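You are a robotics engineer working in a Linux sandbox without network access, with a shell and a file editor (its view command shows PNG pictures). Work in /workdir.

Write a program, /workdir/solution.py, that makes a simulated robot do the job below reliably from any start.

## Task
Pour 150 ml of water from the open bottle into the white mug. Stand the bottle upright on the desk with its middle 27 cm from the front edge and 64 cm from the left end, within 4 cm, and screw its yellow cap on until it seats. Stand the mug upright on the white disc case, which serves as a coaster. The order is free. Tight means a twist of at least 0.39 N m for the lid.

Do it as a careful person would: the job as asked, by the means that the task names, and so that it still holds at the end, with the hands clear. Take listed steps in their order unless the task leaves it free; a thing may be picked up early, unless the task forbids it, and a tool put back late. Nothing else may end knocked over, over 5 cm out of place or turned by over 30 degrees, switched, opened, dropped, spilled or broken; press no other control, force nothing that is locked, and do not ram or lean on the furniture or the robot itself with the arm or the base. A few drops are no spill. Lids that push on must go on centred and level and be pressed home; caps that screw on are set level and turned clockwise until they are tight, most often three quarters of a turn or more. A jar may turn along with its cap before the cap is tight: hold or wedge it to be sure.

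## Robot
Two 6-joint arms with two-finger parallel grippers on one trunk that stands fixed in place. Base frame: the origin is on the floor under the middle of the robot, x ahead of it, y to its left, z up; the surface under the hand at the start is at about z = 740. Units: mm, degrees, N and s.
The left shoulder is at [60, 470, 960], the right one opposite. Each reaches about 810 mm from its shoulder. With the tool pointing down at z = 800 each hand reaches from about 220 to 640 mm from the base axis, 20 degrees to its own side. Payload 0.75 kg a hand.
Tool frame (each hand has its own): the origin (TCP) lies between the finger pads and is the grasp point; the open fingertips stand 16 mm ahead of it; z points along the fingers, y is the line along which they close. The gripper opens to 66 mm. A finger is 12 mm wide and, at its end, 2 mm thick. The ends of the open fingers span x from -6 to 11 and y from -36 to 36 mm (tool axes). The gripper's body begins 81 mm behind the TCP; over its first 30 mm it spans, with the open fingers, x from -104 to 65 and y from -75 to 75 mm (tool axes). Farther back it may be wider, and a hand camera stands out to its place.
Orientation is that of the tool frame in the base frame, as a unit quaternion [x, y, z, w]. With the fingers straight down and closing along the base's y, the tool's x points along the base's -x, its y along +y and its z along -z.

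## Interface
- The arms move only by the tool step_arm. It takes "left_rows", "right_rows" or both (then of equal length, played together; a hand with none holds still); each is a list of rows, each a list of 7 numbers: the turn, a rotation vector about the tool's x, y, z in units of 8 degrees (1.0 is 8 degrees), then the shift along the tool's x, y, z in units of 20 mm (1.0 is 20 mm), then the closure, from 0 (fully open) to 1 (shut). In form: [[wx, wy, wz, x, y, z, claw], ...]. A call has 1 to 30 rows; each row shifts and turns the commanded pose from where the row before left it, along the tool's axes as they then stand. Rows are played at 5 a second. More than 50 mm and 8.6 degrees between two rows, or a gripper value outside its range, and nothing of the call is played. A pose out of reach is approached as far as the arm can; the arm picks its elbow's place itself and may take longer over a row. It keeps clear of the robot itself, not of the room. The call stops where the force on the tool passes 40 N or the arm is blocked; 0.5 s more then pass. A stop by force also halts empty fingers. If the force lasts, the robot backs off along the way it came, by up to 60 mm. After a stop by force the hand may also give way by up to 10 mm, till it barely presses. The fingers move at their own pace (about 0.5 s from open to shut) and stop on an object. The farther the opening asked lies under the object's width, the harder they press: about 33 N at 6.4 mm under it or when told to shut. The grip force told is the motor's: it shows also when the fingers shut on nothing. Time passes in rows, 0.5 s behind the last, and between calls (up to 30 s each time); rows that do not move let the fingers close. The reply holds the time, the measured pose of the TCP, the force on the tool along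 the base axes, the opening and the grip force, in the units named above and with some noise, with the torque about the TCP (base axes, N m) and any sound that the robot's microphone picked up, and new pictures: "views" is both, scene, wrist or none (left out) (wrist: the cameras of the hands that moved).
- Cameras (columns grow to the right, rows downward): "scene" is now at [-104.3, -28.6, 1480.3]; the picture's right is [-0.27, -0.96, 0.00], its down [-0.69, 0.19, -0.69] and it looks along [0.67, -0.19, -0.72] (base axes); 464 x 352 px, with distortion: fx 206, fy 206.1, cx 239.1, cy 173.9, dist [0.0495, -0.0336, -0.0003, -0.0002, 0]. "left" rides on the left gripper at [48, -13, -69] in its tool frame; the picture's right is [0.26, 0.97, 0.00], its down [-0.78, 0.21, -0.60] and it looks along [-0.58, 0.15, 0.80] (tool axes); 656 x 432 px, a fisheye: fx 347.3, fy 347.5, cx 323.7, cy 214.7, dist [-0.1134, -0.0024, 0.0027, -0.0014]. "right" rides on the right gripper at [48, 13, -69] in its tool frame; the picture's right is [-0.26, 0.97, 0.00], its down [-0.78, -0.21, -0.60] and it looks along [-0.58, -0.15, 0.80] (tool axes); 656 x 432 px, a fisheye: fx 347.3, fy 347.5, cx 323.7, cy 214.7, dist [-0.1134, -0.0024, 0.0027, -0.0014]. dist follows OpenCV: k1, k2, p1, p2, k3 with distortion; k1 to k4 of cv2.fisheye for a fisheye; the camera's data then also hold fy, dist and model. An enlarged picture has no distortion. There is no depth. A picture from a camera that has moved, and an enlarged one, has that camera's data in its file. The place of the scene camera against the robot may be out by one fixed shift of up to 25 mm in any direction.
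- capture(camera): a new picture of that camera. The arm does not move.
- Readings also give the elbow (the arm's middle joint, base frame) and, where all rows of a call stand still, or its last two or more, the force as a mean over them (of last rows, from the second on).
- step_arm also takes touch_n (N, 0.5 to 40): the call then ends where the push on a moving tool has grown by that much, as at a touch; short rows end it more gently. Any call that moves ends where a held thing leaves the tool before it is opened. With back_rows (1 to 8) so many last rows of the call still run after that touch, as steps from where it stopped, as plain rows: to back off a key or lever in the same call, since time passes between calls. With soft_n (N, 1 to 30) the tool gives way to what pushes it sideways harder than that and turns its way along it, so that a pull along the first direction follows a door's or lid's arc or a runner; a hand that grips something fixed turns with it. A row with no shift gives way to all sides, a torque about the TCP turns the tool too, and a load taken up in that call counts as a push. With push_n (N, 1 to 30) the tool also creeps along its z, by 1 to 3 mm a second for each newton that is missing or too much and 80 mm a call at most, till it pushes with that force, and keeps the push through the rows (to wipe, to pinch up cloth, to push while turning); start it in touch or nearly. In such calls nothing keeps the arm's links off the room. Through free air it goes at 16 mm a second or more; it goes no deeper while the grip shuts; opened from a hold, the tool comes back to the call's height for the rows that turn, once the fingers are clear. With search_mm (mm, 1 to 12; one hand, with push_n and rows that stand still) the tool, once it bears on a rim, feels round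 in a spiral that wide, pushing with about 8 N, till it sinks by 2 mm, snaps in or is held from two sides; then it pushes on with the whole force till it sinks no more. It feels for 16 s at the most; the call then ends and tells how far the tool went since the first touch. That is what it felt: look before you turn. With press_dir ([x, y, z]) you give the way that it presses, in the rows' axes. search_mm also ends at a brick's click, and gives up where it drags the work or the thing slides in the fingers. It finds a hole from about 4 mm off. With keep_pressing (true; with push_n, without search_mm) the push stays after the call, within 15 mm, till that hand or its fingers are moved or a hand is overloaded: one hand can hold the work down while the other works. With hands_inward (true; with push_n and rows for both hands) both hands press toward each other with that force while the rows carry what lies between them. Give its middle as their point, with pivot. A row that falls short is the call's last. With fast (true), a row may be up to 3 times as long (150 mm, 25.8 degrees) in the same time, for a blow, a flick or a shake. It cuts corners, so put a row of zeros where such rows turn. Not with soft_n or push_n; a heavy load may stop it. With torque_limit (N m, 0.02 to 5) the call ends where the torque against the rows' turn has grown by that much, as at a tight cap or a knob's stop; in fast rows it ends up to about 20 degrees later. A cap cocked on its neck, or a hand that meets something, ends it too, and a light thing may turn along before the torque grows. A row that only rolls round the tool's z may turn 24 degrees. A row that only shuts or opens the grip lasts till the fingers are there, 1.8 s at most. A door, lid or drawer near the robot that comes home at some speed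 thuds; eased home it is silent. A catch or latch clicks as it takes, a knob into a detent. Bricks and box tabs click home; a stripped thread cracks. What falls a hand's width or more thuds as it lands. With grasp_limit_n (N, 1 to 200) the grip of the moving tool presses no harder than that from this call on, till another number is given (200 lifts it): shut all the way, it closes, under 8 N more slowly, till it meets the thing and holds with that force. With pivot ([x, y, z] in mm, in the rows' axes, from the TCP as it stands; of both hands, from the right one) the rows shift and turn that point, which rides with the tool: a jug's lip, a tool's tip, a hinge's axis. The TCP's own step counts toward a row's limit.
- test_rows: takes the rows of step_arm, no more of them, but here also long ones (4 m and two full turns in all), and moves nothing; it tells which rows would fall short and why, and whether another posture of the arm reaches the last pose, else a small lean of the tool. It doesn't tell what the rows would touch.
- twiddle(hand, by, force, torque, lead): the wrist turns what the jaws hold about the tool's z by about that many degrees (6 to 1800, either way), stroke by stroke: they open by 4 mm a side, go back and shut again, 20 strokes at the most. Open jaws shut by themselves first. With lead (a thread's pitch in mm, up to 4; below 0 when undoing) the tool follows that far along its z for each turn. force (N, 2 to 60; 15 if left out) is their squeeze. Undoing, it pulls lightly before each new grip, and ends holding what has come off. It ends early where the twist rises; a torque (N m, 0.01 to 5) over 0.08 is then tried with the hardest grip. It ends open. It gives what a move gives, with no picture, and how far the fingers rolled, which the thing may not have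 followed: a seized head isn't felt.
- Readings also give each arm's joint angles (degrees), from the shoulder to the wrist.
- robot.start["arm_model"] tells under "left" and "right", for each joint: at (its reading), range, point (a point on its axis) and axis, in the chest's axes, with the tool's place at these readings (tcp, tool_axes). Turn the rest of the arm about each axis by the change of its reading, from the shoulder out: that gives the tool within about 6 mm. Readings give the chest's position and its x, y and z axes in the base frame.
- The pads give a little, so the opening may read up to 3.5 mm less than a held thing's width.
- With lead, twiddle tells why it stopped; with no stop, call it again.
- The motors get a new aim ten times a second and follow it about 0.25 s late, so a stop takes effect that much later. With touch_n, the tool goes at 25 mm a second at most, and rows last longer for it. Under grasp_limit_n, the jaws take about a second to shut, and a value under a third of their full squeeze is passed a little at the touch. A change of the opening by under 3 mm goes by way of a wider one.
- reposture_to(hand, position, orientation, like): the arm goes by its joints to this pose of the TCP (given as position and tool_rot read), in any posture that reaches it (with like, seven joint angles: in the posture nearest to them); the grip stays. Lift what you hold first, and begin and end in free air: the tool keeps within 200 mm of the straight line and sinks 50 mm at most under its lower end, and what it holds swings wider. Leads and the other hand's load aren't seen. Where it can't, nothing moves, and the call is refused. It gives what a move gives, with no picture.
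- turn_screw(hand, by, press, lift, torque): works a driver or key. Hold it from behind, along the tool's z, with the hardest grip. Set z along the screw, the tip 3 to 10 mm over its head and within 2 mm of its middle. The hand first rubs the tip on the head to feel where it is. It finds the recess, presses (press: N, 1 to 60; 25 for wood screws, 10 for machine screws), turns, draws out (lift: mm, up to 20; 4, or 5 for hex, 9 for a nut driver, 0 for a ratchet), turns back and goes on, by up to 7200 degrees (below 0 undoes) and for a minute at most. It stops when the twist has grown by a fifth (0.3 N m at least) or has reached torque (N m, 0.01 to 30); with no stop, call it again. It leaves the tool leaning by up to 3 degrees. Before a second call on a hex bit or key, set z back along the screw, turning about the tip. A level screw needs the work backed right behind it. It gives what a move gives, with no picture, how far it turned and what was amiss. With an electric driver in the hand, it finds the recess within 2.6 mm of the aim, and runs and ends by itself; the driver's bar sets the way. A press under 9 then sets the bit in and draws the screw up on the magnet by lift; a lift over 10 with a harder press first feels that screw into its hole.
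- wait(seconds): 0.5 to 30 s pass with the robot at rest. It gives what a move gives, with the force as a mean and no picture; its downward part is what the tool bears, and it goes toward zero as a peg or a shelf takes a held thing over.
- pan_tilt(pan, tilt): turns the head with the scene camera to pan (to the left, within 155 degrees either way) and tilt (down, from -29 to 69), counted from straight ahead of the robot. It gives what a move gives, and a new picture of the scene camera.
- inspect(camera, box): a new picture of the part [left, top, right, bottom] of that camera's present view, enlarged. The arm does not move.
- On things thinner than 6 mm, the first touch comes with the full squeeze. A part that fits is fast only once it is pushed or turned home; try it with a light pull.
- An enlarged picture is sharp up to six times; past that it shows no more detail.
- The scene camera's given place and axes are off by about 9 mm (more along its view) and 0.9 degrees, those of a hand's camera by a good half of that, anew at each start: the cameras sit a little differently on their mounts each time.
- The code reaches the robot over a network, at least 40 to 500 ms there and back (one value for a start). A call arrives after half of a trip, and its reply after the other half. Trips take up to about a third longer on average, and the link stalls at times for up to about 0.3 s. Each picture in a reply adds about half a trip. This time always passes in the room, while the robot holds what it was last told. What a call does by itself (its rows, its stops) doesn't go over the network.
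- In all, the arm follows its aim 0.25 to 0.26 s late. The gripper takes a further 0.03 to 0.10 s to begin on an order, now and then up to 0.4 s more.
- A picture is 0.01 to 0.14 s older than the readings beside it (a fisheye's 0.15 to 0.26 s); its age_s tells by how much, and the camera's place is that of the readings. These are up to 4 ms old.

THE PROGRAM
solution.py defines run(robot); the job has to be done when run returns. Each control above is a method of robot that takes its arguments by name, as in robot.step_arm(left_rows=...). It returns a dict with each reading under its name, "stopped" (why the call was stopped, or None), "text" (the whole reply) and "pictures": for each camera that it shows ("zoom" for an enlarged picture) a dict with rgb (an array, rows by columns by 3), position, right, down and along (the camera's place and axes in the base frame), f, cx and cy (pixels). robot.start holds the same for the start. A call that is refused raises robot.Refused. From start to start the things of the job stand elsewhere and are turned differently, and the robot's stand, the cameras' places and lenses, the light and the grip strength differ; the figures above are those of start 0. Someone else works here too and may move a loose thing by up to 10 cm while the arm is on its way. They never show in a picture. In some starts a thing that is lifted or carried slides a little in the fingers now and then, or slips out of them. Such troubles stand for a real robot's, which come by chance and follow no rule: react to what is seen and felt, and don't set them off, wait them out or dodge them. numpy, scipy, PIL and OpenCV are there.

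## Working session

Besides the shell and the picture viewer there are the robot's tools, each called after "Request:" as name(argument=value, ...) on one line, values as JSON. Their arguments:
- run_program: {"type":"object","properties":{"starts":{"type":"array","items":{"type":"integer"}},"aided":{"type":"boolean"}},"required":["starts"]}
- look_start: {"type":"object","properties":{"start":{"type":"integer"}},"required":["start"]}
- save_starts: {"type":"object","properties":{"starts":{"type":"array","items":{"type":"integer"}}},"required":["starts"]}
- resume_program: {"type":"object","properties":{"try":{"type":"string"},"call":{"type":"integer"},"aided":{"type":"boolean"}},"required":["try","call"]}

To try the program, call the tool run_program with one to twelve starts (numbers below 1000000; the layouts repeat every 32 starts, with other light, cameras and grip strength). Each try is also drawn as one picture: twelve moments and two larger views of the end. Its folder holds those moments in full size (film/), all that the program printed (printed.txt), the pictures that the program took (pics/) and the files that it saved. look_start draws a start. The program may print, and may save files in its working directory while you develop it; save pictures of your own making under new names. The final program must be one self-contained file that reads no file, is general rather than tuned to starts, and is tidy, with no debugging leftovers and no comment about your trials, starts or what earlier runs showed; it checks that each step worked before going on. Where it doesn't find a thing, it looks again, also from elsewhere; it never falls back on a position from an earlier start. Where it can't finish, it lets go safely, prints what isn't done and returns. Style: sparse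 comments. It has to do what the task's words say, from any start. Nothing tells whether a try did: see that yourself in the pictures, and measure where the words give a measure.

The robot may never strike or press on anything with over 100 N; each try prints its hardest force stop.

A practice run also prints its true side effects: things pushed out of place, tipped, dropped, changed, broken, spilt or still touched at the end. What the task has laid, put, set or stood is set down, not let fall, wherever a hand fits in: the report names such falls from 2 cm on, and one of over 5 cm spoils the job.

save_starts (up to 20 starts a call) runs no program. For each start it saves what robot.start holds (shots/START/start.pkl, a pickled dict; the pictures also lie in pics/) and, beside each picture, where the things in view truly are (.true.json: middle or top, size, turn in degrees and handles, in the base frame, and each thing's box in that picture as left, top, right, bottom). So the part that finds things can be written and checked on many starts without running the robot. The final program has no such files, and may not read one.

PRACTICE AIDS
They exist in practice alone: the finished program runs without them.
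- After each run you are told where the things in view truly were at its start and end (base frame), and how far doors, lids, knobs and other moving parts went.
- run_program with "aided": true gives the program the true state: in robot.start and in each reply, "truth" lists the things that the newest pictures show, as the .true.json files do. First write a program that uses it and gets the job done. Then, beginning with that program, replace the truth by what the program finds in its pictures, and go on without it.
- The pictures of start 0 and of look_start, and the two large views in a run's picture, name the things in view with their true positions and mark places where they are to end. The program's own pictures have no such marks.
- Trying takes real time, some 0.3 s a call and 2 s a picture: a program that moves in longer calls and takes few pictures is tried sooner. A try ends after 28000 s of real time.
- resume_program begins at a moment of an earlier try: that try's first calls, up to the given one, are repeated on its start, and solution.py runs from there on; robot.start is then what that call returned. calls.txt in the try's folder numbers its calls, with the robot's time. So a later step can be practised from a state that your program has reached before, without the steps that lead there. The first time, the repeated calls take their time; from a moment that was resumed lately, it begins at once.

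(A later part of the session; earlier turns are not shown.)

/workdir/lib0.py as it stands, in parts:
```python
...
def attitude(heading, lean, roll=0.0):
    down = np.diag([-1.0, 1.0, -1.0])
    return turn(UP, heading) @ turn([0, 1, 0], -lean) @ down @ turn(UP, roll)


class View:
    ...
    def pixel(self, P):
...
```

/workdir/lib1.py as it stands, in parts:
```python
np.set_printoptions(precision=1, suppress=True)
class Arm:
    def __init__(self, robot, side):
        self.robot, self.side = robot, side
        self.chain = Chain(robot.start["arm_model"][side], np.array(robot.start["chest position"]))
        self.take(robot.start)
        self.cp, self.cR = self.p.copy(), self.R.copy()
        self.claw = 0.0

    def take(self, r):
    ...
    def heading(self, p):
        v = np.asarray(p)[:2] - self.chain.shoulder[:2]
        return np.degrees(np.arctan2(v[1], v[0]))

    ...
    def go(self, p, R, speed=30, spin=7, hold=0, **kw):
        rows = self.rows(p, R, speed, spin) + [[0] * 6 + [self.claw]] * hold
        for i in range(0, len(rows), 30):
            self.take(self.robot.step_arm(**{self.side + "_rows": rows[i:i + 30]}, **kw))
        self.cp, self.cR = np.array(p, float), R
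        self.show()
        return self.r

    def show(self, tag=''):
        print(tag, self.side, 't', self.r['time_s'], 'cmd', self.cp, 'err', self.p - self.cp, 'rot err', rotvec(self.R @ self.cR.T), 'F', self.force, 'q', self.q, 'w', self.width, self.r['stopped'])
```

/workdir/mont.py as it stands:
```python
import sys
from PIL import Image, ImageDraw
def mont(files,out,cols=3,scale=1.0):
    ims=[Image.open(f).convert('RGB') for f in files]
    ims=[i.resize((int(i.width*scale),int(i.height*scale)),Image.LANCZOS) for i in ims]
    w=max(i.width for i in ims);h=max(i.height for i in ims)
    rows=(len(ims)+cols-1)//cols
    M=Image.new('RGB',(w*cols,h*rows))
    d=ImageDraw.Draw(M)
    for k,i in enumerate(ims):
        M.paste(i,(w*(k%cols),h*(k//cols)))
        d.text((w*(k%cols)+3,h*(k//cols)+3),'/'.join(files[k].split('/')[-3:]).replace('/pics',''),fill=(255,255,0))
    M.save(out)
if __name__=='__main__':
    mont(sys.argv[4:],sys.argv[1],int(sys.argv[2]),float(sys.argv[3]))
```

View /workdir/pics/m.png

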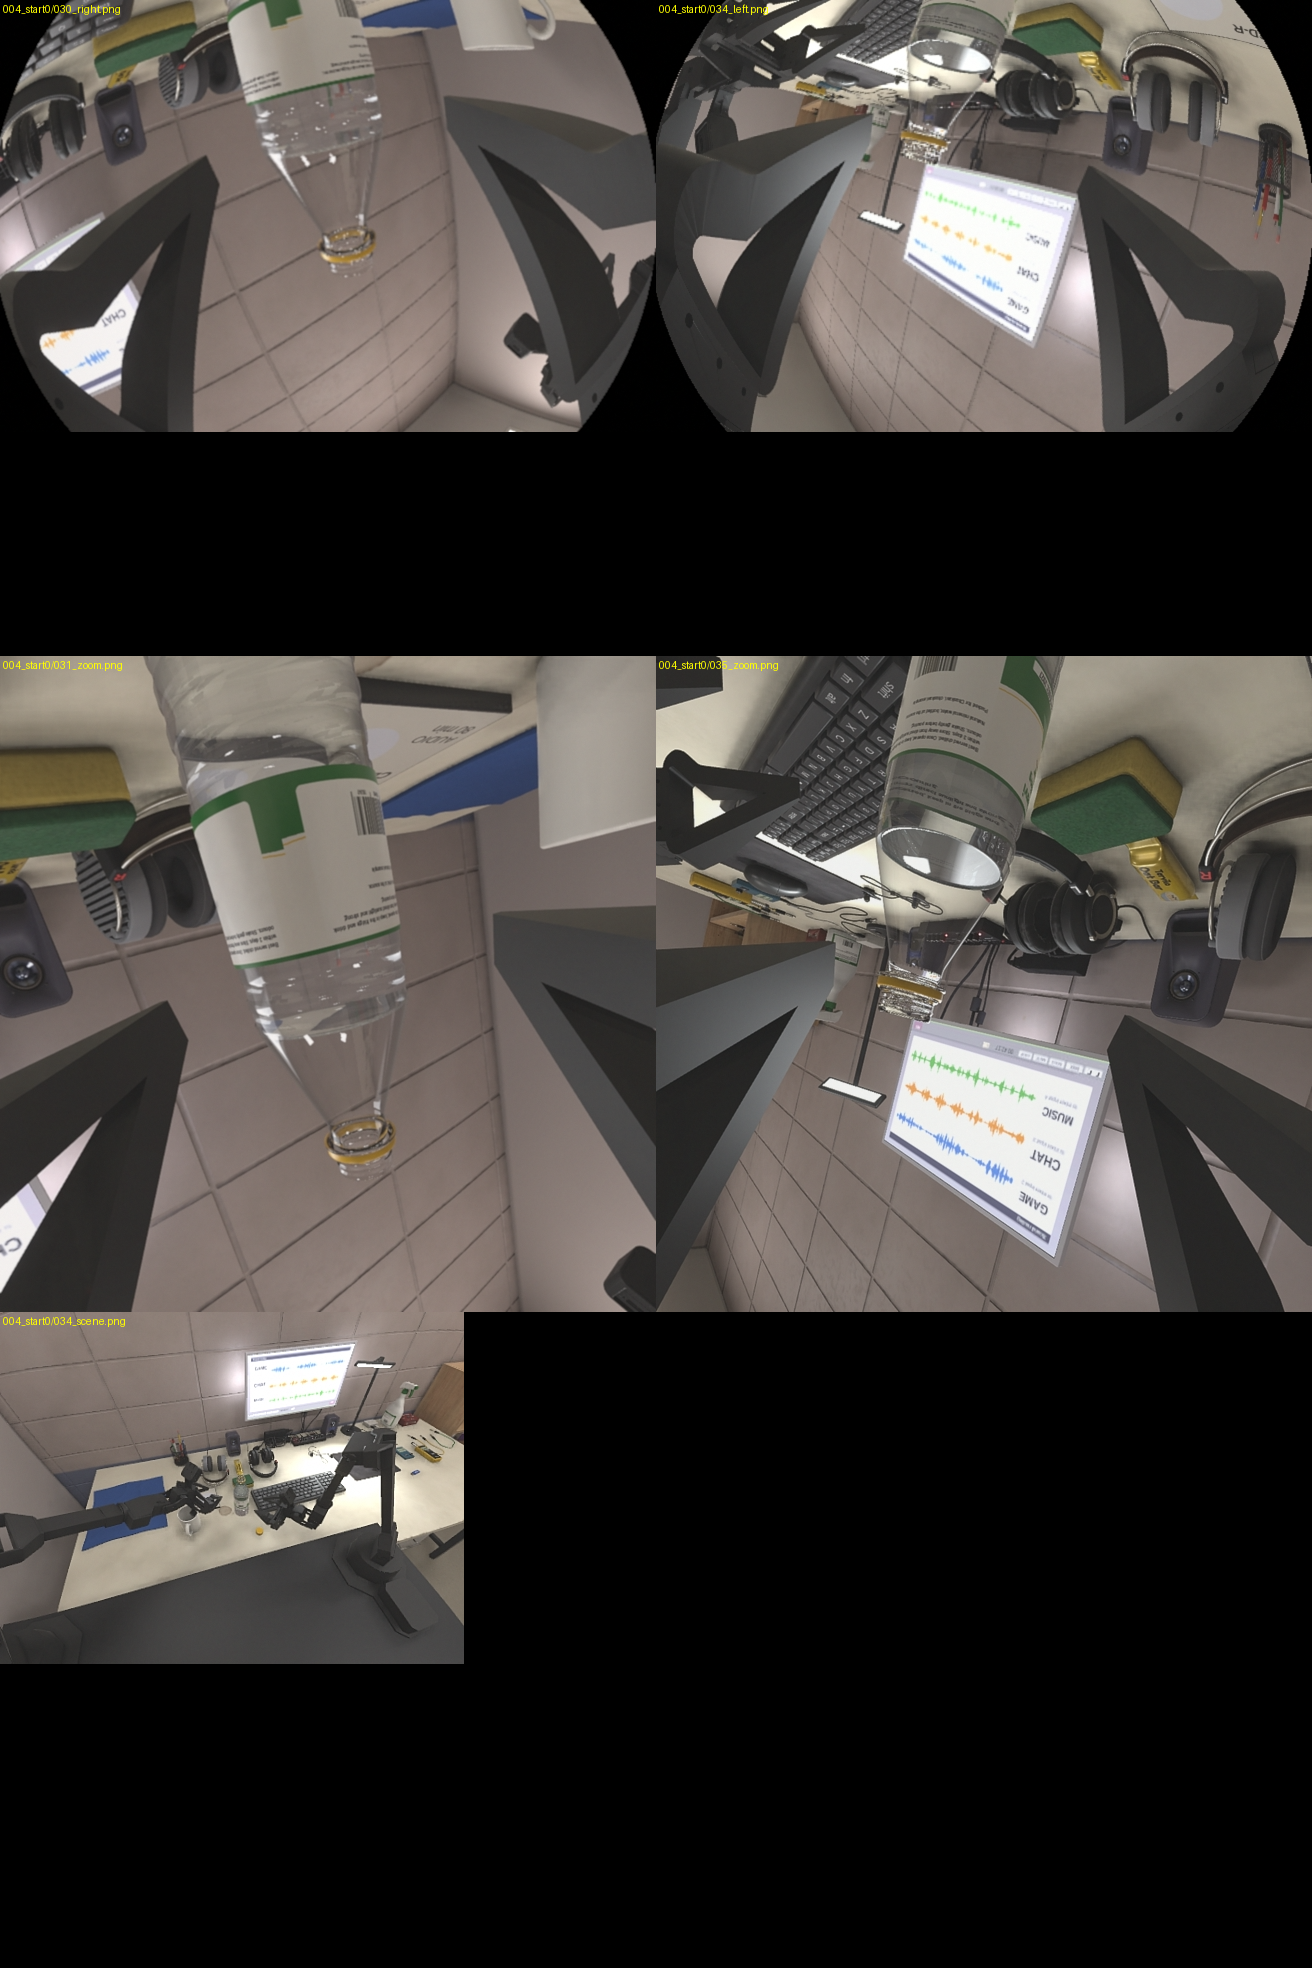

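```bash
cd /workdir; cat runs/004_start0/pics/03[01]_{right,zoom}.json 2>/dev/null; echo; cat runs/003_start0/pics/00[2-6]_zoom.json runs/003_start0/pics/009_zoom.json | sed 's/}/}\n/g'; python3 -c "
from PIL import Image;import glob
for f in sorted(glob.glob('runs/003_start0/pics/*zoom.png')): print(Image.open(f).size)"
cat > e.py <<'E'
import json
def run(robot):
    A=Arm(robot,'right'); L=Arm(robot,'left')
    json.dump(robot.start['truth'],open('truth.json','w'))
    A.go([A.cp[0],A.cp[1],1100],A.cR); L.go([L.cp[0],L.cp[1],1100],L.cR)
    A.go([400,-480,1100],attitude(0,0)); L.go([400,440,1100],attitude(0,0))
    r=robot.pan_tilt(pan=-3,tilt=50)
    v=View(r['pictures']['scene'])
    def zoom(v,P,z):
        u=v.pixel(np.array(P,float)); w,h=232/z,176/z
        return robot.inspect(camera='scene',box=[float(u[0]-w),float(u[1]-h),float(u[0]+w),float(u[1]+h)])
    zoom(v,[460,-50,820],2.7)
    T={t['name']:t for t in robot.start['truth']}
    for n in ['water bottle','mug','sealed white disc case']:
        zoom(v,T[n]['centre'],6 if n!='water bottle' else 5)
    zoom(v,[300,450,740],2.5)
    r=robot.pan_tilt(pan=-70,tilt=40)
    v=View(r['pictures']['scene'])
    zoom(v,[140,-1000,740],3)
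E
cat lib0.py lib1.py e.py > solution.py
```

```text
{"position": [286.5, -265.6, 831.1], "right": [-0.5689, 0.7854, 0.2441], "down": [-0.1577, -0.3954, 0.9049], "along": [0.8072, 0.4763, 0.3487], "f": 347.3, "cx": 323.7, "cy": 214.7, "fy": 347.5, "dist": [-0.1134, -0.0024, 0.0027, -0.0014], "model": "fisheye", "age_s": 0.22}{"position": [286.6, -265.6, 830.1], "right": [-0.569, 0.7852, 0.2443], "down": [-0.1574, -0.3956, 0.9049], "along": [0.8071, 0.4764, 0.3487], "f": 434.8, "cx": 324.2, "cy": 423.7, "age_s": 0.243}
{"position": [-104.3, -28.6, 1480.3], "right": [-0.268, -0.9634, 0.0], "down": [-0.694, 0.1931, -0.6936], "along": [0.6682, -0.1859, -0.7204], "f": 1221.6, "cx": 491.9, "cy": 22.8, "age_s": 0.067}
{"position": [-104.3, -28.6, 1480.3], "right": [-0.2681, -0.9634, 0.0], "down": [-0.694, 0.1931, -0.6936], "along": [0.6682, -0.1859, -0.7204], "f": 601.8, "cx": 257.9, "cy": 101.7, "age_s": 0.073}
{"position": [240.8, 29.1, 1127.7], "right": [-0.2542, 0.9671, 0.0129], "down": [0.7794, 0.1969, 0.5947], "along": [0.5726, 0.1612, -0.8037], "f": 1456.7, "cx": 1493.4, "cy": 1288.7, "age_s": 0.203}
{"position": [240.8, 29.1, 1127.7], "right": [-0.2542, 0.9671, 0.013], "down": [0.7794, 0.1969, 0.5947], "along": [0.5726, 0.1613, -0.8038], "f": 1009.1, "cx": 481.4, "cy": 398.2, "age_s": 0.209}
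{"position": [277.1, -251.4, 1171.6], "right": [0.2559, 0.9667, -0.0052], "down": [0.7801, -0.2033, 0.5917], "along": [0.5709, -0.1555, -0.8062], "f": 1063.2, "cx": -174.5, "cy": 698.8, "age_s": 0.224}
{"position": [-135.1, 60.1, 1464.6], "right": [0.6418, -0.7669, 0.0], "down": [-0.6285, -0.5259, -0.573], "along": [0.4394, 0.3677, -0.8196], "f": 190.6, "cx": 243.7, "cy": 173.3, "age_s": 0.075}
(464, 354)
(464, 354)
(464, 354)
(656, 656)
(656, 656)
(656, 656)
(464, 354)
```

Request:
run_program(starts=[0,1,3,6,7,9,13,21], aided=true)

```text
start 0: the program ran to its end; ended at 12 s after 12 calls; force stops 0; side effects: none; picture: runs/005_start0/film.png
truly, at the start (base frame, mm): water bottle middle [433.0, -159.0, 846.0], turned 131.0 degrees; mug middle [398.0, 68.0, 787.0], turned 169.0 degrees; left desk end top [465.0, -105.0, 740.0], turned -90.0 degrees; sealed white disc case middle [540.0, 0.0, 745.0], turned -90.0 degrees; lid middle [310.0, -200.0, 746.0], turned -90.0 degrees; keyboard middle [465.0, -450.0, 753.0], turned -88.0 degrees; sponge middle [588.0, -210.0, 756.0]
truly, at the end (base frame, mm): water bottle middle [433.0, -159.0, 846.0], turned 131.0 degrees; mug middle [398.0, 68.0, 787.0], turned 169.0 degrees; left desk end top [465.0, -105.0, 740.0], turned -90.0 degrees; sealed white disc case middle [540.0, 0.0, 745.0], turned -90.0 degrees; keyboard middle [465.0, -450.0, 753.0], turned -88.0 degrees; microfibre cloth middle [601.0, 329.0, 743.0], its own corners [[424.0, 487.0, 743.0], [445.0, 164.0, 744.0], [767.0, 178.0, 743.0], [747.0, 500.0, 745.0]], 100% lying open
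 right t 0.8 cmd [ 324.3 -264.2 1100. ] err [0.2 0.6 1.2] rot err [ 0.1  0.  -0. ] F [5.1 4.9 6.7] q [37.8 -3.8  0.  86.6  0.2 97.7 37.8] w 66.1 None
 left t 1.8 cmd [ 286.9   41.9 1100. ] err [-0.5  1.6  3.8] rot err [-0.6 -0.2 -0.1] F [-12.2  22.  -13.6] q [ 62.   31.7   0.   34.9   0.1 113.6  62. ] w 65.8 None
 right t 4.0 cmd [ 400. -480. 1100.] err [-4.1  1.4 -0.3] rot err [0.5 0.  0.1] F [-13.    0.5  -7.5] q [-1.7 -4.   0.  87.1  0.5 97.  -1.8] w 66.1 None
 left t 7.4 cmd [ 400.  440. 1100.] err [-1.8  1.5 -3.4] rot err [-0.7  1.   0.1] F [-9.3  0.6 -6.9] q [ 4.3 -2.9  0.  86.4  0.8 97.4  4.5] w 65.8 None

start 1: the program ran to its end; ended at 12 s after 12 calls; force stops 0; side effects: none; picture: runs/005_start1/film.png
truly, at the start (base frame, mm): water bottle middle [455.0, -94.0, 846.0], turned -3.0 degrees; mug middle [452.0, 26.0, 787.0], turned 88.0 degrees; left desk end top [515.0, -155.0, 740.0], turned -90.0 degrees; sealed white disc case middle [590.0, -50.0, 745.0], turned -90.0 degrees; lid middle [360.0, -250.0, 746.0], turned -90.0 degrees; sponge middle [638.0, -260.0, 756.0]
truly, at the end (base frame, mm): water bottle middle [455.0, -94.0, 846.0], turned -3.0 degrees; mug middle [452.0, 26.0, 787.0], turned 88.0 degrees; left desk end top [515.0, -155.0, 740.0], turned -90.0 degrees; sealed white disc case middle [590.0, -50.0, 745.0], turned -90.0 degrees; keyboard middle [515.0, -500.0, 753.0], turned -88.0 degrees; lid middle [360.0, -250.0, 746.0], turned -90.0 degrees
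 right t 0.8 cmd [ 347.  -233.1 1100. ] err [-0.7 -1.  -0.9] rot err [-0.  -0.1  0. ] F [-7.4 -7.8 -9.1] q [39.5  3.2  0.  78.6  0.1 98.8 39.4] w 66.0 None
 left t 1.6 cmd [ 278.4   81.4 1100. ] err [-1.1  1.6  1.4] rot err [-0.1 -0.1 -0. ] F [ -9.3  16.2 -11.1] q [ 60.7  19.4   0.   55.5  -0.1 105.6  60.6] w 65.9 None
 right t 4.0 cmd [ 400. -480. 1100.] err [-2.5  0.2 -1.7] rot err [0.6 0.3 0. ] F [-11.9   0.9  -7. ] q [-2.  -3.5  0.  86.8  0.6 97.1 -2. ] w 66.0 None
 left t 7.3 cmd [ 400.  440. 1100.] err [-3.3  0.3 -1.1] rot err [-0.7  0.5  0.1] F [-13.1  -0.1  -7.2] q [ 4.6 -3.4  0.  86.6  0.7 97.2  4.8] w 65.9 None

start 3: the program ran to its end; ended at 14 s after 12 calls; force stops 0; side effects: none; picture: runs/005_start3/film.png
truly, at the start (base frame, mm): water bottle middle [548.0, -182.0, 846.0], turned 15.0 degrees; mug middle [444.0, 21.0, 787.0], turned 166.0 degrees; left desk end top [515.0, -155.0, 740.0], turned -90.0 degrees; sealed white disc case middle [590.0, -50.0, 745.0], turned -90.0 degrees; lid middle [360.0, -250.0, 746.0], turned -90.0 degrees; keyboard middle [515.0, -500.0, 753.0], turned -88.0 degrees; sponge middle [638.0, -260.0, 756.0]
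truly, at the end (base frame, mm): water bottle middle [548.0, -182.0, 846.0], turned 15.0 degrees; mug middle [444.0, 21.0, 787.0], turned 166.0 degrees; left desk end top [515.0, -155.0, 740.0], turned -90.0 degrees; sealed white disc case middle [590.0, -50.0, 745.0], turned -90.0 degrees; keyboard middle [515.0, -500.0, 753.0], turned -88.0 degrees; lid middle [360.0, -250.0, 746.0], turned -90.0 degrees
 right t 0.9 cmd [ 387.8 -303.2 1100. ] err [-1.5 -1.  -1.6] rot err [ 0.1  0.1 -0. ] F [-10.8  -5.2 -10.2] q [26.9  2.2  0.  80.   0.1 98.5 27. ] w 65.9 None
 left t 1.8 cmd [ 287.9   33.  1100. ] err [-1.  2.  4.] rot err [-0.5 -0.1  0.1] F [-11.   21.1 -13.5] q [ 62.4  36.    0.   27.1   0.3 117.3  62.3] w 65.8 None
 right t 3.8 cmd [ 400. -480. 1100.] err [ 1.9  2.  -4.8] rot err [ 0.6  0.8 -0.1] F [10.6 -0.2  5.9] q [-1.6 -2.5  0.  86.2  0.5 97.  -1.5] w 65.9 None
 left t 7.5 cmd [ 400.  440. 1100.] err [-3.6  0.5 -6.1] rot err [-0.8  1.3  0.2] F [-5.3 -0.3 -6.6] q [ 4.5 -3.   0.  87.1  0.9 97.2  4.8] w 65.8 None

start 6: the program ran to its end; ended at 11 s after 12 calls; force stops 0; side effects: none; picture: runs/005_start6/film.png
truly, at the start (base frame, mm): water bottle middle [394.0, 19.0, 846.0], turned 153.0 degrees; mug middle [394.0, 136.0, 787.0], turned 95.0 degrees; left desk end top [465.0, -55.0, 740.0], turned -90.0 degrees; sealed white disc case middle [540.0, 50.0, 745.0], turned -90.0 degrees; lid middle [310.0, -150.0, 746.0], turned -90.0 degrees; sponge middle [588.0, -160.0, 756.0]; keyboard middle [465.0, -400.0, 753.0], turned -88.0 degrees
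truly, at the end (base frame, mm): water bottle middle [394.0, 19.0, 846.0], turned 153.0 degrees; mug middle [394.0, 136.0, 787.0], turned 95.0 degrees; left desk end top [465.0, -55.0, 740.0], turned -90.0 degrees; sealed white disc case middle [540.0, 50.0, 745.0], turned -90.0 degrees; keyboard middle [465.0, -400.0, 753.0], turned -88.0 degrees; microfibre cloth middle [601.0, 379.0, 743.0], its own corners [[424.0, 537.0, 743.0], [445.0, 214.0, 744.0], [767.0, 228.0, 743.0], [747.0, 550.0, 745.0]], 100% lying open
 right t 1.0 cmd [ 323.4 -143.9 1100. ] err [-1.7 -1.8  1.7] rot err [ 0.5 -0.3  0.1] F [-11.9 -15.1 -13. ] q [ 51.   12.6   0.   65.6   0.2 101.9  50.8] w 66.1 None
 left t 1.8 cmd [ 304.7  181.7 1100. ] err [-1.2  0.8 -1.2] rot err [-0.1  0.1  0. ] F [-7.9  8.3 -9.7] q [49.7  4.3  0.  77.3  0.2 99.  49.6] w 65.6 None
 right t 4.7 cmd [ 400. -480. 1100.] err [-4.9  0.4 -2.7] rot err [0.7 0.5 0.1] F [-13.6  -0.1  -7.8] q [-2.1 -3.9  0.  87.4  0.7 97.1 -2.2] w 66.1 None
 left t 7.5 cmd [ 400.  440. 1100.] err [-2.1  0.5  0.6] rot err [-0.6  0.  -0.1] F [-12.8   1.3  -9.6] q [ 4.6 -3.4  0.  86.3  0.6 97.1  4.6] w 65.6 None

start 7: the program ran to its end; ended at 18 s after 12 calls; force stops 0; side effects: none; picture: runs/005_start7/film.png
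truly, at the start (base frame, mm): water bottle middle [454.0, -103.0, 846.0], turned -57.0 degrees; mug middle [388.0, 96.0, 787.0], turned 177.0 degrees; left desk end top [465.0, -55.0, 740.0], turned -90.0 degrees; sealed white disc case middle [540.0, 50.0, 745.0], turned -90.0 degrees; lid middle [310.0, -150.0, 746.0], turned -90.0 degrees; sponge middle [588.0, -160.0, 756.0]; keyboard middle [465.0, -400.0, 753.0], turned -88.0 degrees
truly, at the end (base frame, mm): water bottle middle [454.0, -103.0, 846.0], turned -57.0 degrees; mug middle [388.0, 96.0, 787.0], turned 177.0 degrees; left desk end top [465.0, -55.0, 740.0], turned -90.0 degrees; sealed white disc case middle [540.0, 50.0, 745.0], turned -90.0 degrees; keyboard middle [465.0, -400.0, 753.0], turned -88.0 degrees; microfibre cloth middle [601.0, 379.0, 743.0], its own corners [[424.0, 537.0, 743.0], [445.0, 214.0, 744.0], [767.0, 228.0, 743.0], [747.0, 550.0, 745.0]], 100% lying open
 right t 1.2 cmd [ 320.  -152.1 1100. ] err [-1.8 -1.8  0. ] rot err [ 0.2 -0.1  0.1] F [-13.1 -13.  -12.2] q [ 50.7  10.8   0.   68.5   0.2 101.1  50.5] w 66.3 None
 left t 2.6 cmd [ 327.6  135.  1100. ] err [-1.3  1.4  1.9] rot err [-0.5 -0.3  0. ] F [-12.2  16.2 -11.5] q [ 51.4  15.    0.   62.    0.  103.2  51.3] w 66.0 None
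 right t 5.9 cmd [ 400. -480. 1100.] err [-4.3  3.   0. ] rot err [ 0.5  0.3 -0.1] F [-14.6   1.3  -9.6] q [-1.5 -3.9  0.  86.9  0.5 97.3 -1.4] w 66.3 None
 left t 9.2 cmd [ 400.  440. 1100.] err [-1.1  1.4 -5.5] rot err [-0.5  1.1 -0.2] F [ 4.6 -0.7  0.9] q [ 4.5 -2.6  0.  86.5  0.6 97.2  4.3] w 66.0 None

start 9: the program ran to its end; ended at 15 s after 12 calls; force stops 0; side effects: none; picture: runs/005_start9/film.png
truly, at the start (base frame, mm): water bottle middle [389.0, -94.0, 846.0], turned 139.0 degrees; mug middle [392.0, 33.0, 787.0], turned 180.0 degrees; left desk end top [465.0, -155.0, 740.0], turned -90.0 degrees; sealed white disc case middle [540.0, -50.0, 745.0], turned -90.0 degrees; lid middle [310.0, -250.0, 746.0], turned -90.0 degrees
truly, at the end (base frame, mm): water bottle middle [389.0, -94.0, 846.0], turned 139.0 degrees; mug middle [392.0, 33.0, 787.0], turned 180.0 degrees; left desk end top [465.0, -155.0, 740.0], turned -90.0 degrees; sealed white disc case middle [540.0, -50.0, 745.0], turned -90.0 degrees; keyboard middle [465.0, -500.0, 753.0], turned -88.0 degrees; lid middle [310.0, -250.0, 746.0], turned -90.0 degrees; microfibre cloth middle [601.0, 279.0, 743.0], its own corners [[424.0, 437.0, 743.0], [445.0, 114.0, 744.0], [767.0, 128.0, 743.0], [747.0, 450.0, 745.0]], 100% lying open
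 right t 0.9 cmd [ 303.8 -181.8 1100. ] err [ 1.   1.3 -0.9] rot err [-0.1  0.2 -0.1] F [ 7.3 10.4  7.4] q [49.6  5.   0.  76.4  0.3 99.5 49.6] w 66.0 None
 left t 2.1 cmd [ 284.9   55.7 1100. ] err [-0.8  1.5  4.9] rot err [-0.3 -0.3 -0. ] F [-12.   20.5 -12.5] q [ 61.5  27.    0.   42.6   0.1 110.6  61.4] w 65.9 None
 right t 5.1 cmd [ 400. -480. 1100.] err [-4.   1.2 -0.1] rot err [0.6 0.1 0. ] F [-13.9   0.9  -8.2] q [-1.9 -3.9  0.  87.   0.6 97.1 -1.9] w 66.0 None
 left t 8.7 cmd [ 400.  440. 1100.] err [-2.7  2.1 -3. ] rot err [-0.7  0.5  0.1] F [-7.4  0.  -8.5] q [ 4.3 -3.4  0.  86.9  0.7 96.9  4.5] w 65.9 None

start 13: the program ran to its end; ended at 12 s after 12 calls; force stops 0; side effects: none; picture: runs/005_start13/film.png
truly, at the start (base frame, mm): water bottle middle [420.0, -29.0, 846.0], turned 150.0 degrees; mug middle [404.0, 76.0, 787.0], turned -178.0 degrees; left desk end top [465.0, -105.0, 740.0], turned -90.0 degrees; sealed white disc case middle [540.0, 0.0, 745.0], turned -90.0 degrees; lid middle [310.0, -200.0, 746.0], turned -90.0 degrees; sponge middle [588.0, -210.0, 756.0]
truly, at the end (base frame, mm): water bottle middle [420.0, -29.0, 846.0], turned 150.0 degrees; mug middle [404.0, 76.0, 787.0], turned -178.0 degrees; left desk end top [465.0, -105.0, 740.0], turned -90.0 degrees; sealed white disc case middle [540.0, 0.0, 745.0], turned -90.0 degrees; keyboard middle [465.0, -450.0, 753.0], turned -88.0 degrees; microfibre cloth middle [601.0, 329.0, 743.0], its own corners [[424.0, 487.0, 743.0], [445.0, 164.0, 744.0], [767.0, 178.0, 743.0], [747.0, 500.0, 745.0]], 100% lying open
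 right t 0.8 cmd [ 300.4 -187.7 1100. ] err [-0.5 -0.8 -2. ] rot err [0. 0. 0.] F [ -7.3 -10.9 -11.1] q [49.6  3.   0.  79.  -0.1 98.7 49.6] w 65.9 None
 left t 1.7 cmd [ 269.9  107.  1100. ] err [ 0.3 -0.6 -3.6] rot err [0.7 0.2 0.1] F [  6.8 -12.6   9.1] q [ 60.   14.1   0.   64.5   0.  102.8  59.9] w 65.7 None
 right t 4.5 cmd [ 400. -480. 1100.] err [-2.   0.6 -0.6] rot err [0.7 0.  0.1] F [-14.2   0.5 -11.2] q [-2.  -3.6  0.  86.7  0.7 97.  -2.1] w 65.9 None
 left t 7.5 cmd [ 400.  440. 1100.] err [-3.1  1.1 -0.4] rot err [-0.6  0.1  0.1] F [-11.9   0.6  -8.9] q [ 4.5 -3.6  0.  86.7  0.7 97.   4.6] w 65.7 None

start 21: the program ran to its end; ended at 18 s after 12 calls; force stops 0; side effects: none; picture: runs/005_start21/film.png
truly, at the start (base frame, mm): water bottle middle [387.0, -80.0, 846.0], turned -120.0 degrees; mug middle [368.0, 20.0, 787.0], turned 179.0 degrees; left desk end top [465.0, -155.0, 740.0], turned -90.0 degrees; sealed white disc case middle [540.0, -50.0, 745.0], turned -90.0 degrees; lid middle [310.0, -250.0, 746.0], turned -90.0 degrees
truly, at the end (base frame, mm): water bottle middle [387.0, -80.0, 846.0], turned -120.0 degrees; mug middle [368.0, 20.0, 787.0], turned 179.0 degrees; left desk end top [465.0, -155.0, 740.0], turned -90.0 degrees; sealed white disc case middle [540.0, -50.0, 745.0], turned -90.0 degrees; keyboard middle [465.0, -500.0, 753.0], turned -88.0 degrees; lid middle [310.0, -250.0, 746.0], turned -90.0 degrees; microfibre cloth middle [601.0, 279.0, 743.0], its own corners [[424.0, 437.0, 743.0], [445.0, 114.0, 744.0], [767.0, 128.0, 743.0], [747.0, 450.0, 745.0]], 100% lying open; sponge middle [588.0, -260.0, 756.0]
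 right t 1.0 cmd [ 297.7 -192.8 1100. ] err [ 0.8  0.8 -0.1] rot err [-0.1 -0.   0. ] F [8.  9.1 8.2] q [49.4  2.4  0.  79.5  0.  98.8 49.4] w 66.1 None
 left t 2.3 cmd [ 284.5   57.6 1100. ] err [-1.2  2.1  2.8] rot err [-0.5 -0.3 -0.1] F [-12.7  21.2 -14.4] q [ 61.5  25.9   0.   44.9   0.  109.4  61.3] w 66.1 None
 right t 5.5 cmd [ 400. -480. 1100.] err [-2.5  0.2 -1.9] rot err [0.6 0.2 0.1] F [-13.6   0.8  -8.5] q [-2.  -3.6  0.  87.   0.6 96.9 -2. ] w 66.1 None
 left t 9.3 cmd [ 400.  440. 1100.] err [-0.9  0.1 -3.7] rot err [-0.8  0.9  0.2] F [-9.9  1.1 -6.3] q [ 4.5 -2.7  0.  86.3  0.9 97.3  4.8] w 66.1 None
```

```bash
cd /workdir; ls runs/005_start1 runs/005_start1/pics | tr '\n' ' '; python3 - <<'E'
import glob
from mont import mont
fs=[]
for s in [1,3,7,21]:
    z=sorted(glob.glob(f'runs/005_start{s}/pics/*zoom.png'))
    fs+=[z[0],z[1],z[4],z[5]]
mont(fs,'pics/m.png',4,1)
E
```

```text
runs/005_start1: calls.txt film film.png pics printed.txt solution.py truth.json  runs/005_start1/pics: 000_left.json 000_left.png 000_right.json 000_right.png 000_scene.json 000_scene.png 006_scene.json 006_scene.png 007_zoom.json 007_zoom.png 008_zoom.json 008_zoom.png 009_zoom.json 009_zoom.png 010_zoom.json 010_zoom.png 011_zoom.json 011_zoom.png 012_scene.json 012_scene.png 013_zoom.json 013_zoom.png 
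```

View /workdir/pics/m.png

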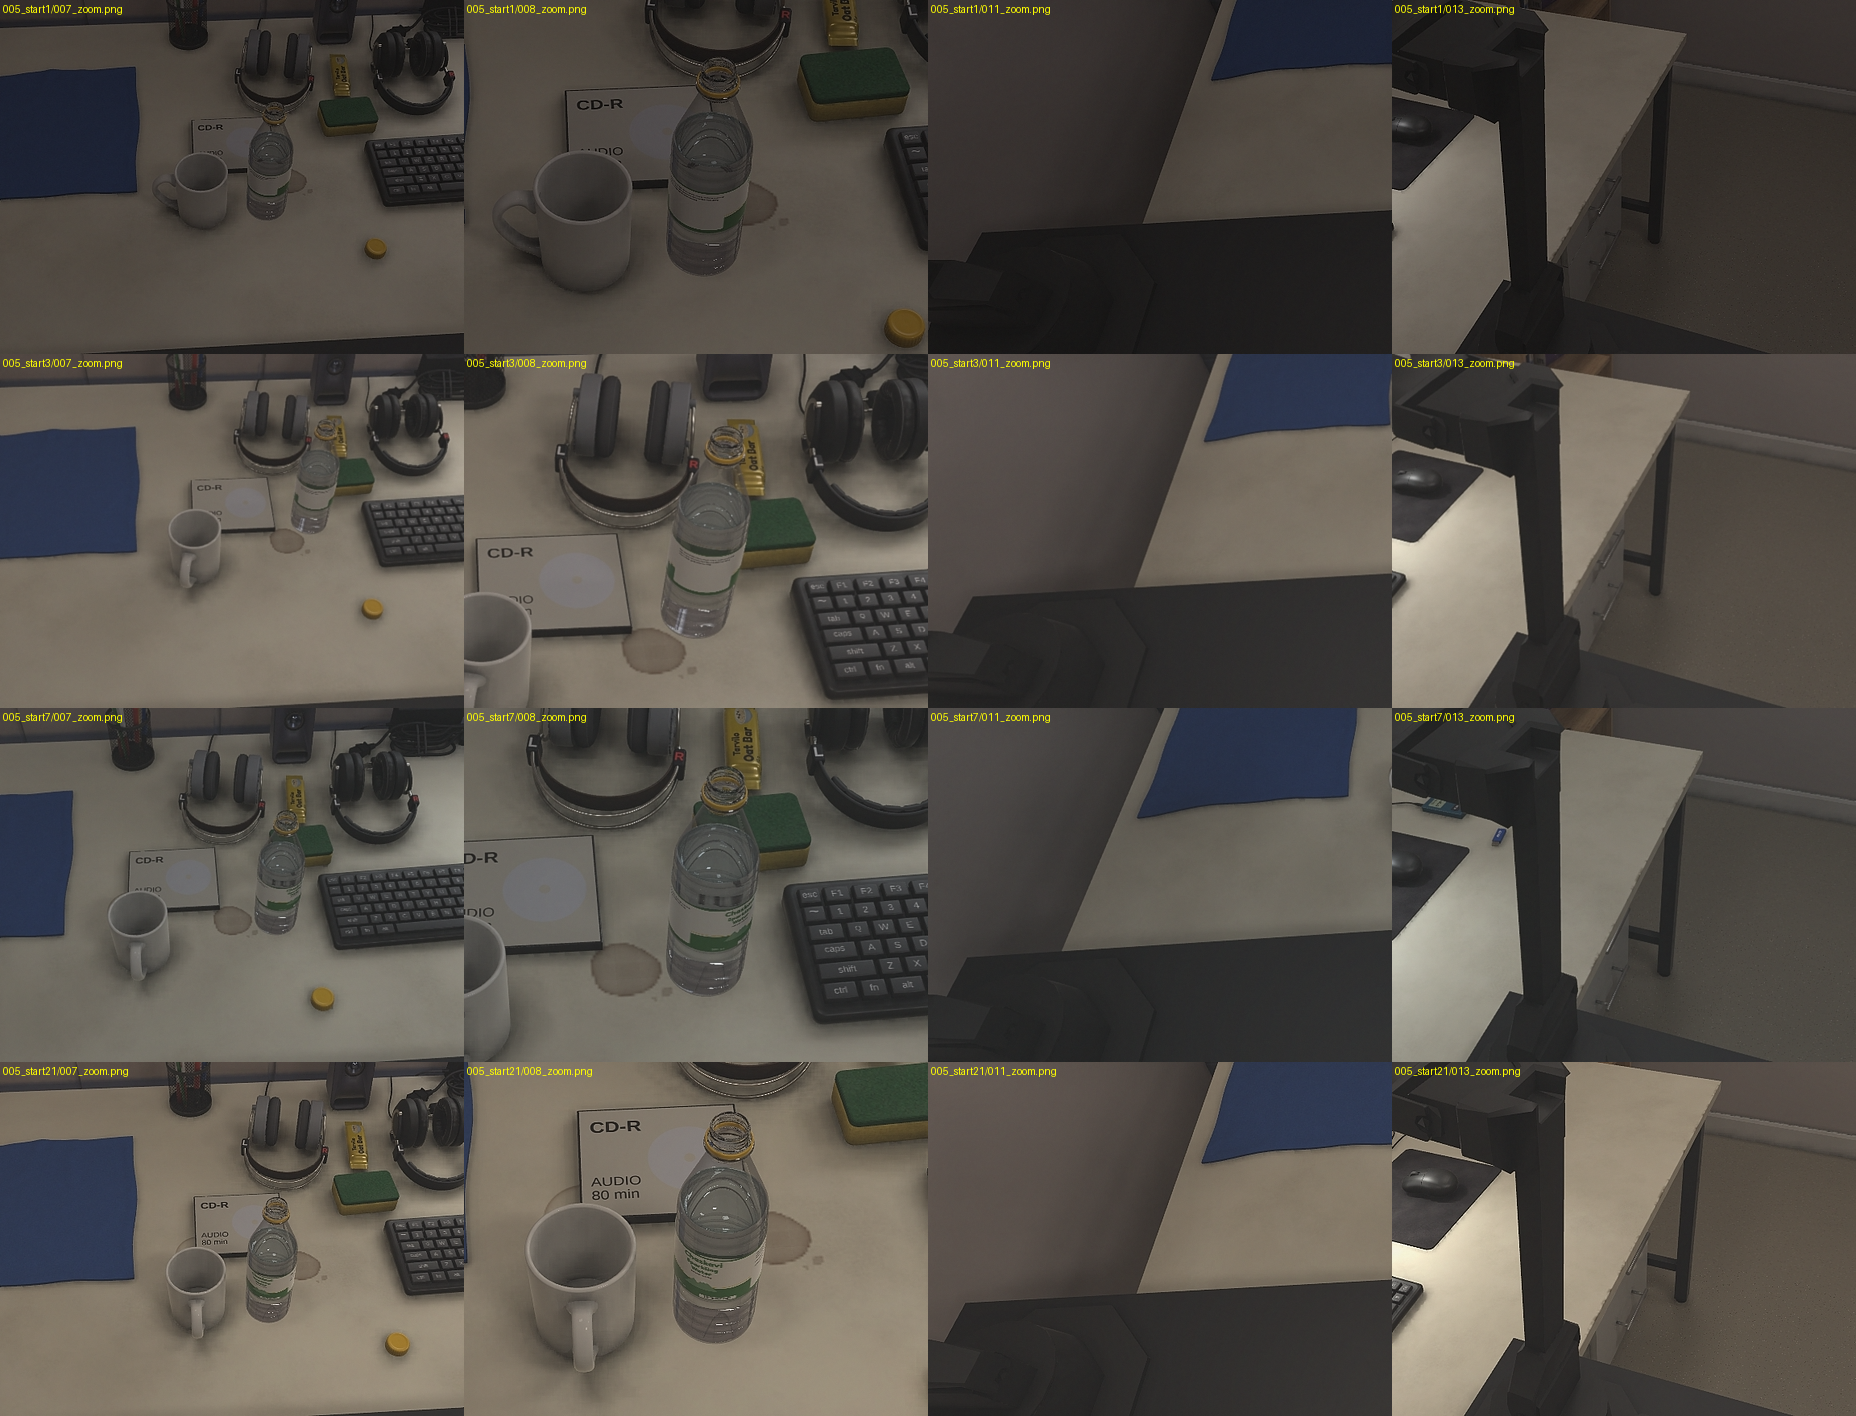

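```bash
cd /workdir; python3 - <<'E'
s=open('lib1.py').read()
s=s.replace("        print(tag, self.side,","        log(tag, self.side,")
s=s.replace("class Arm:","""def log(*a):
    with open('log.txt','a') as f: print(*a,file=f)
def along(h): return np.array([np.cos(np.radians(h)),np.sin(np.radians(h)),0])
def zoom(robot,cam,v,P,z):
    u=v.pixel(np.array(P,float)); w,h=(232/z,176/z) if cam=='scene' else (328/z,328/z)
    W,H=(464,352) if cam=='scene' else (656,432)
    box=[max(0,float(u[0]-w)),max(0,float(u[1]-h)),min(W,float(u[0]+w)),min(H,float(u[1]+h))]
    return robot.inspect(camera=cam,box=box)
def rec(r):
    import json
    with open('rec.txt','a') as f: print(json.dumps({k:v for k,v in r.items() if k not in('pictures','text','arm_model')}),file=f)
class Arm:""")
open('lib1.py','w').write(s)
E
cat > e.py <<'E'
import json
def run(robot):
    A=Arm(robot,'right'); L=Arm(robot,'left')
    json.dump(robot.start['truth'],open('truth.json','w'))
    T={t['name']:np.array(t['centre']) for t in robot.start['truth'] if 'centre' in t}
    B=T['water bottle']; C=T['lid']; M=T['mug']
    A.go([A.cp[0],A.cp[1],1080],A.cR); L.go([L.cp[0],L.cp[1],1080],L.cR)
    L.go([330,250,1050],attitude(-40,0))
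    L.go([330,250,900],attitude(-40,0))
    A.go([300,-290,1080],attitude(A.heading(C),0))
    A.go([300,-290,900],attitude(A.heading(C),0))
    for a in (L,A):
        for c in (0,0.5,1):
            a.claw=c
            r=a.go(a.cp,a.cR,hold=8,views='wrist'); rec(r)
            v=View(r['pictures'][a.side])
            zoom(robot,a.side,v,a.p+a.R@[0,0,5],1.9)
        a.claw=0
    h=A.heading(B)
    A.go(B-170*along(h)+[0,0,170],attitude(h,0))
    A.go(B-170*along(h)+[0,0,100],attitude(h,53))
    r=A.go(B-140*along(h)+[0,0,10],attitude(h,53),hold=15,views='wrist'); rec(r)
    v=View(r['pictures']['right'])
    zoom(robot,'right',v,B,1.5)
    for z in (-70,0,50): zoom(robot,'right',v,B+[0,0,z],3.5)
    zoom(robot,'right',v,B+[0,0,92],6)
E
cat lib0.py lib1.py e.py > solution.py
```

```text
(no output)
```

Request:
run_program(starts=[2,4,7], aided=true)

```text
start 2: the program ran to its end; ended at 47 s after 26 calls; force stops 0; side effects: none; picture: runs/006_start2/film.png
truly, at the start (base frame, mm): water bottle middle [468.0, -143.0, 846.0], turned 125.0 degrees; mug middle [366.0, 63.0, 787.0], turned 162.0 degrees; left desk end top [465.0, -105.0, 740.0], turned -90.0 degrees; sealed white disc case middle [540.0, 0.0, 745.0], turned -90.0 degrees; lid middle [310.0, -200.0, 746.0], turned -90.0 degrees
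truly, at the end (base frame, mm): water bottle middle [468.0, -143.0, 846.0], turned 125.0 degrees; mug middle [366.0, 63.0, 787.0], turned 162.0 degrees; left desk end top [465.0, -105.0, 740.0], turned -90.0 degrees; sealed white disc case middle [540.0, 0.0, 745.0], turned -90.0 degrees; lid middle [310.0, -200.0, 746.0], turned -90.0 degrees; sponge middle [588.0, -210.0, 756.0]; keyboard middle [465.0, -450.0, 753.0], turned -88.0 degrees; microfibre cloth middle [601.0, 329.0, 743.0], its own corners [[424.0, 487.0, 743.0], [445.0, 164.0, 744.0], [767.0, 178.0, 743.0], [747.0, 500.0, 745.0]], 100% lying open; snack bar middle [715.0, -222.0, 750.0], turned -6.0 degrees; black headphones middle [684.0, -350.0, 783.0], turned -90.0 degrees; grey headphones middle [699.0, -91.0, 783.0], turned -102.0 degrees

start 4: the program ran to its end; ended at 40 s after 26 calls; force stops 0; side effects: none; picture: runs/006_start4/film.png
truly, at the start (base frame, mm): water bottle middle [391.0, -63.0, 846.0], turned 32.0 degrees; mug middle [376.0, 63.0, 787.0], turned -109.0 degrees; left desk end top [465.0, -105.0, 740.0], turned -90.0 degrees; sealed white disc case middle [540.0, 0.0, 745.0], turned -90.0 degrees; lid middle [310.0, -200.0, 746.0], turned -90.0 degrees; sponge middle [588.0, -210.0, 756.0]; keyboard middle [465.0, -450.0, 753.0], turned -88.0 degrees
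truly, at the end (base frame, mm): water bottle middle [391.0, -63.0, 846.0], turned 32.0 degrees; mug middle [376.0, 63.0, 787.0], turned -109.0 degrees; left desk end top [465.0, -105.0, 740.0], turned -90.0 degrees; sealed white disc case middle [540.0, 0.0, 745.0], turned -90.0 degrees; lid middle [310.0, -200.0, 746.0], turned -90.0 degrees; sponge middle [588.0, -210.0, 756.0]; microfibre cloth middle [601.0, 329.0, 743.0], its own corners [[424.0, 487.0, 743.0], [445.0, 164.0, 744.0], [767.0, 178.0, 743.0], [747.0, 500.0, 745.0]], 100% lying open; keyboard middle [465.0, -450.0, 753.0], turned -88.0 degrees; snack bar middle [715.0, -222.0, 750.0], turned -6.0 degrees; grey headphones middle [699.0, -91.0, 783.0], turned -102.0 degrees; black headphones middle [684.0, -350.0, 783.0], turned -90.0 degrees

start 7: the program ran to its end; ended at 47 s after 26 calls; force stops 0; side effects: none; picture: runs/006_start7/film.png
truly, at the start (base frame, mm): water bottle middle [454.0, -103.0, 846.0], turned -57.0 degrees; mug middle [388.0, 96.0, 787.0], turned 177.0 degrees; left desk end top [465.0, -55.0, 740.0], turned -90.0 degrees; sealed white disc case middle [540.0, 50.0, 745.0], turned -90.0 degrees; lid middle [310.0, -150.0, 746.0], turned -90.0 degrees; sponge middle [588.0, -160.0, 756.0]; keyboard middle [465.0, -400.0, 753.0], turned -88.0 degrees
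truly, at the end (base frame, mm): water bottle middle [454.0, -103.0, 846.0], turned -57.0 degrees; mug middle [388.0, 96.0, 787.0], turned 177.0 degrees; left desk end top [465.0, -55.0, 740.0], turned -90.0 degrees; sealed white disc case middle [540.0, 50.0, 745.0], turned -90.0 degrees; lid middle [310.0, -150.0, 746.0], turned -90.0 degrees; keyboard middle [465.0, -400.0, 753.0], turned -88.0 degrees; sponge middle [588.0, -160.0, 756.0]; microfibre cloth middle [601.0, 379.0, 743.0], its own corners [[424.0, 537.0, 743.0], [445.0, 214.0, 744.0], [767.0, 228.0, 743.0], [747.0, 550.0, 745.0]], 100% lying open; snack bar middle [715.0, -172.0, 750.0], turned -6.0 degrees; black headphones middle [684.0, -300.0, 783.0], turned -90.0 degrees; grey headphones middle [699.0, -41.0, 783.0], turned -102.0 degrees
```

```bash
cd /workdir; ls runs/006_start2/pics/*.png | xargs -n1 basename | tr '\n' ' '; python3 - <<'E'
import glob
from mont import mont
z=sorted(glob.glob(f'runs/006_start2/pics/*zoom.png'))
mont([z[0],z[2],z[3],z[6],z[7],z[8],z[9],z[10]],'pics/m.png',3,0.9)
E
```

```text
000_left.png 000_right.png 000_scene.png 008_left.png 010_zoom.png 011_left.png 012_zoom.png 013_left.png 015_zoom.png 016_right.png 017_zoom.png 018_right.png 020_zoom.png 021_right.png 022_zoom.png 026_right.png 028_zoom.png 029_zoom.png 030_zoom.png 031_zoom.png 032_zoom.png 
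```

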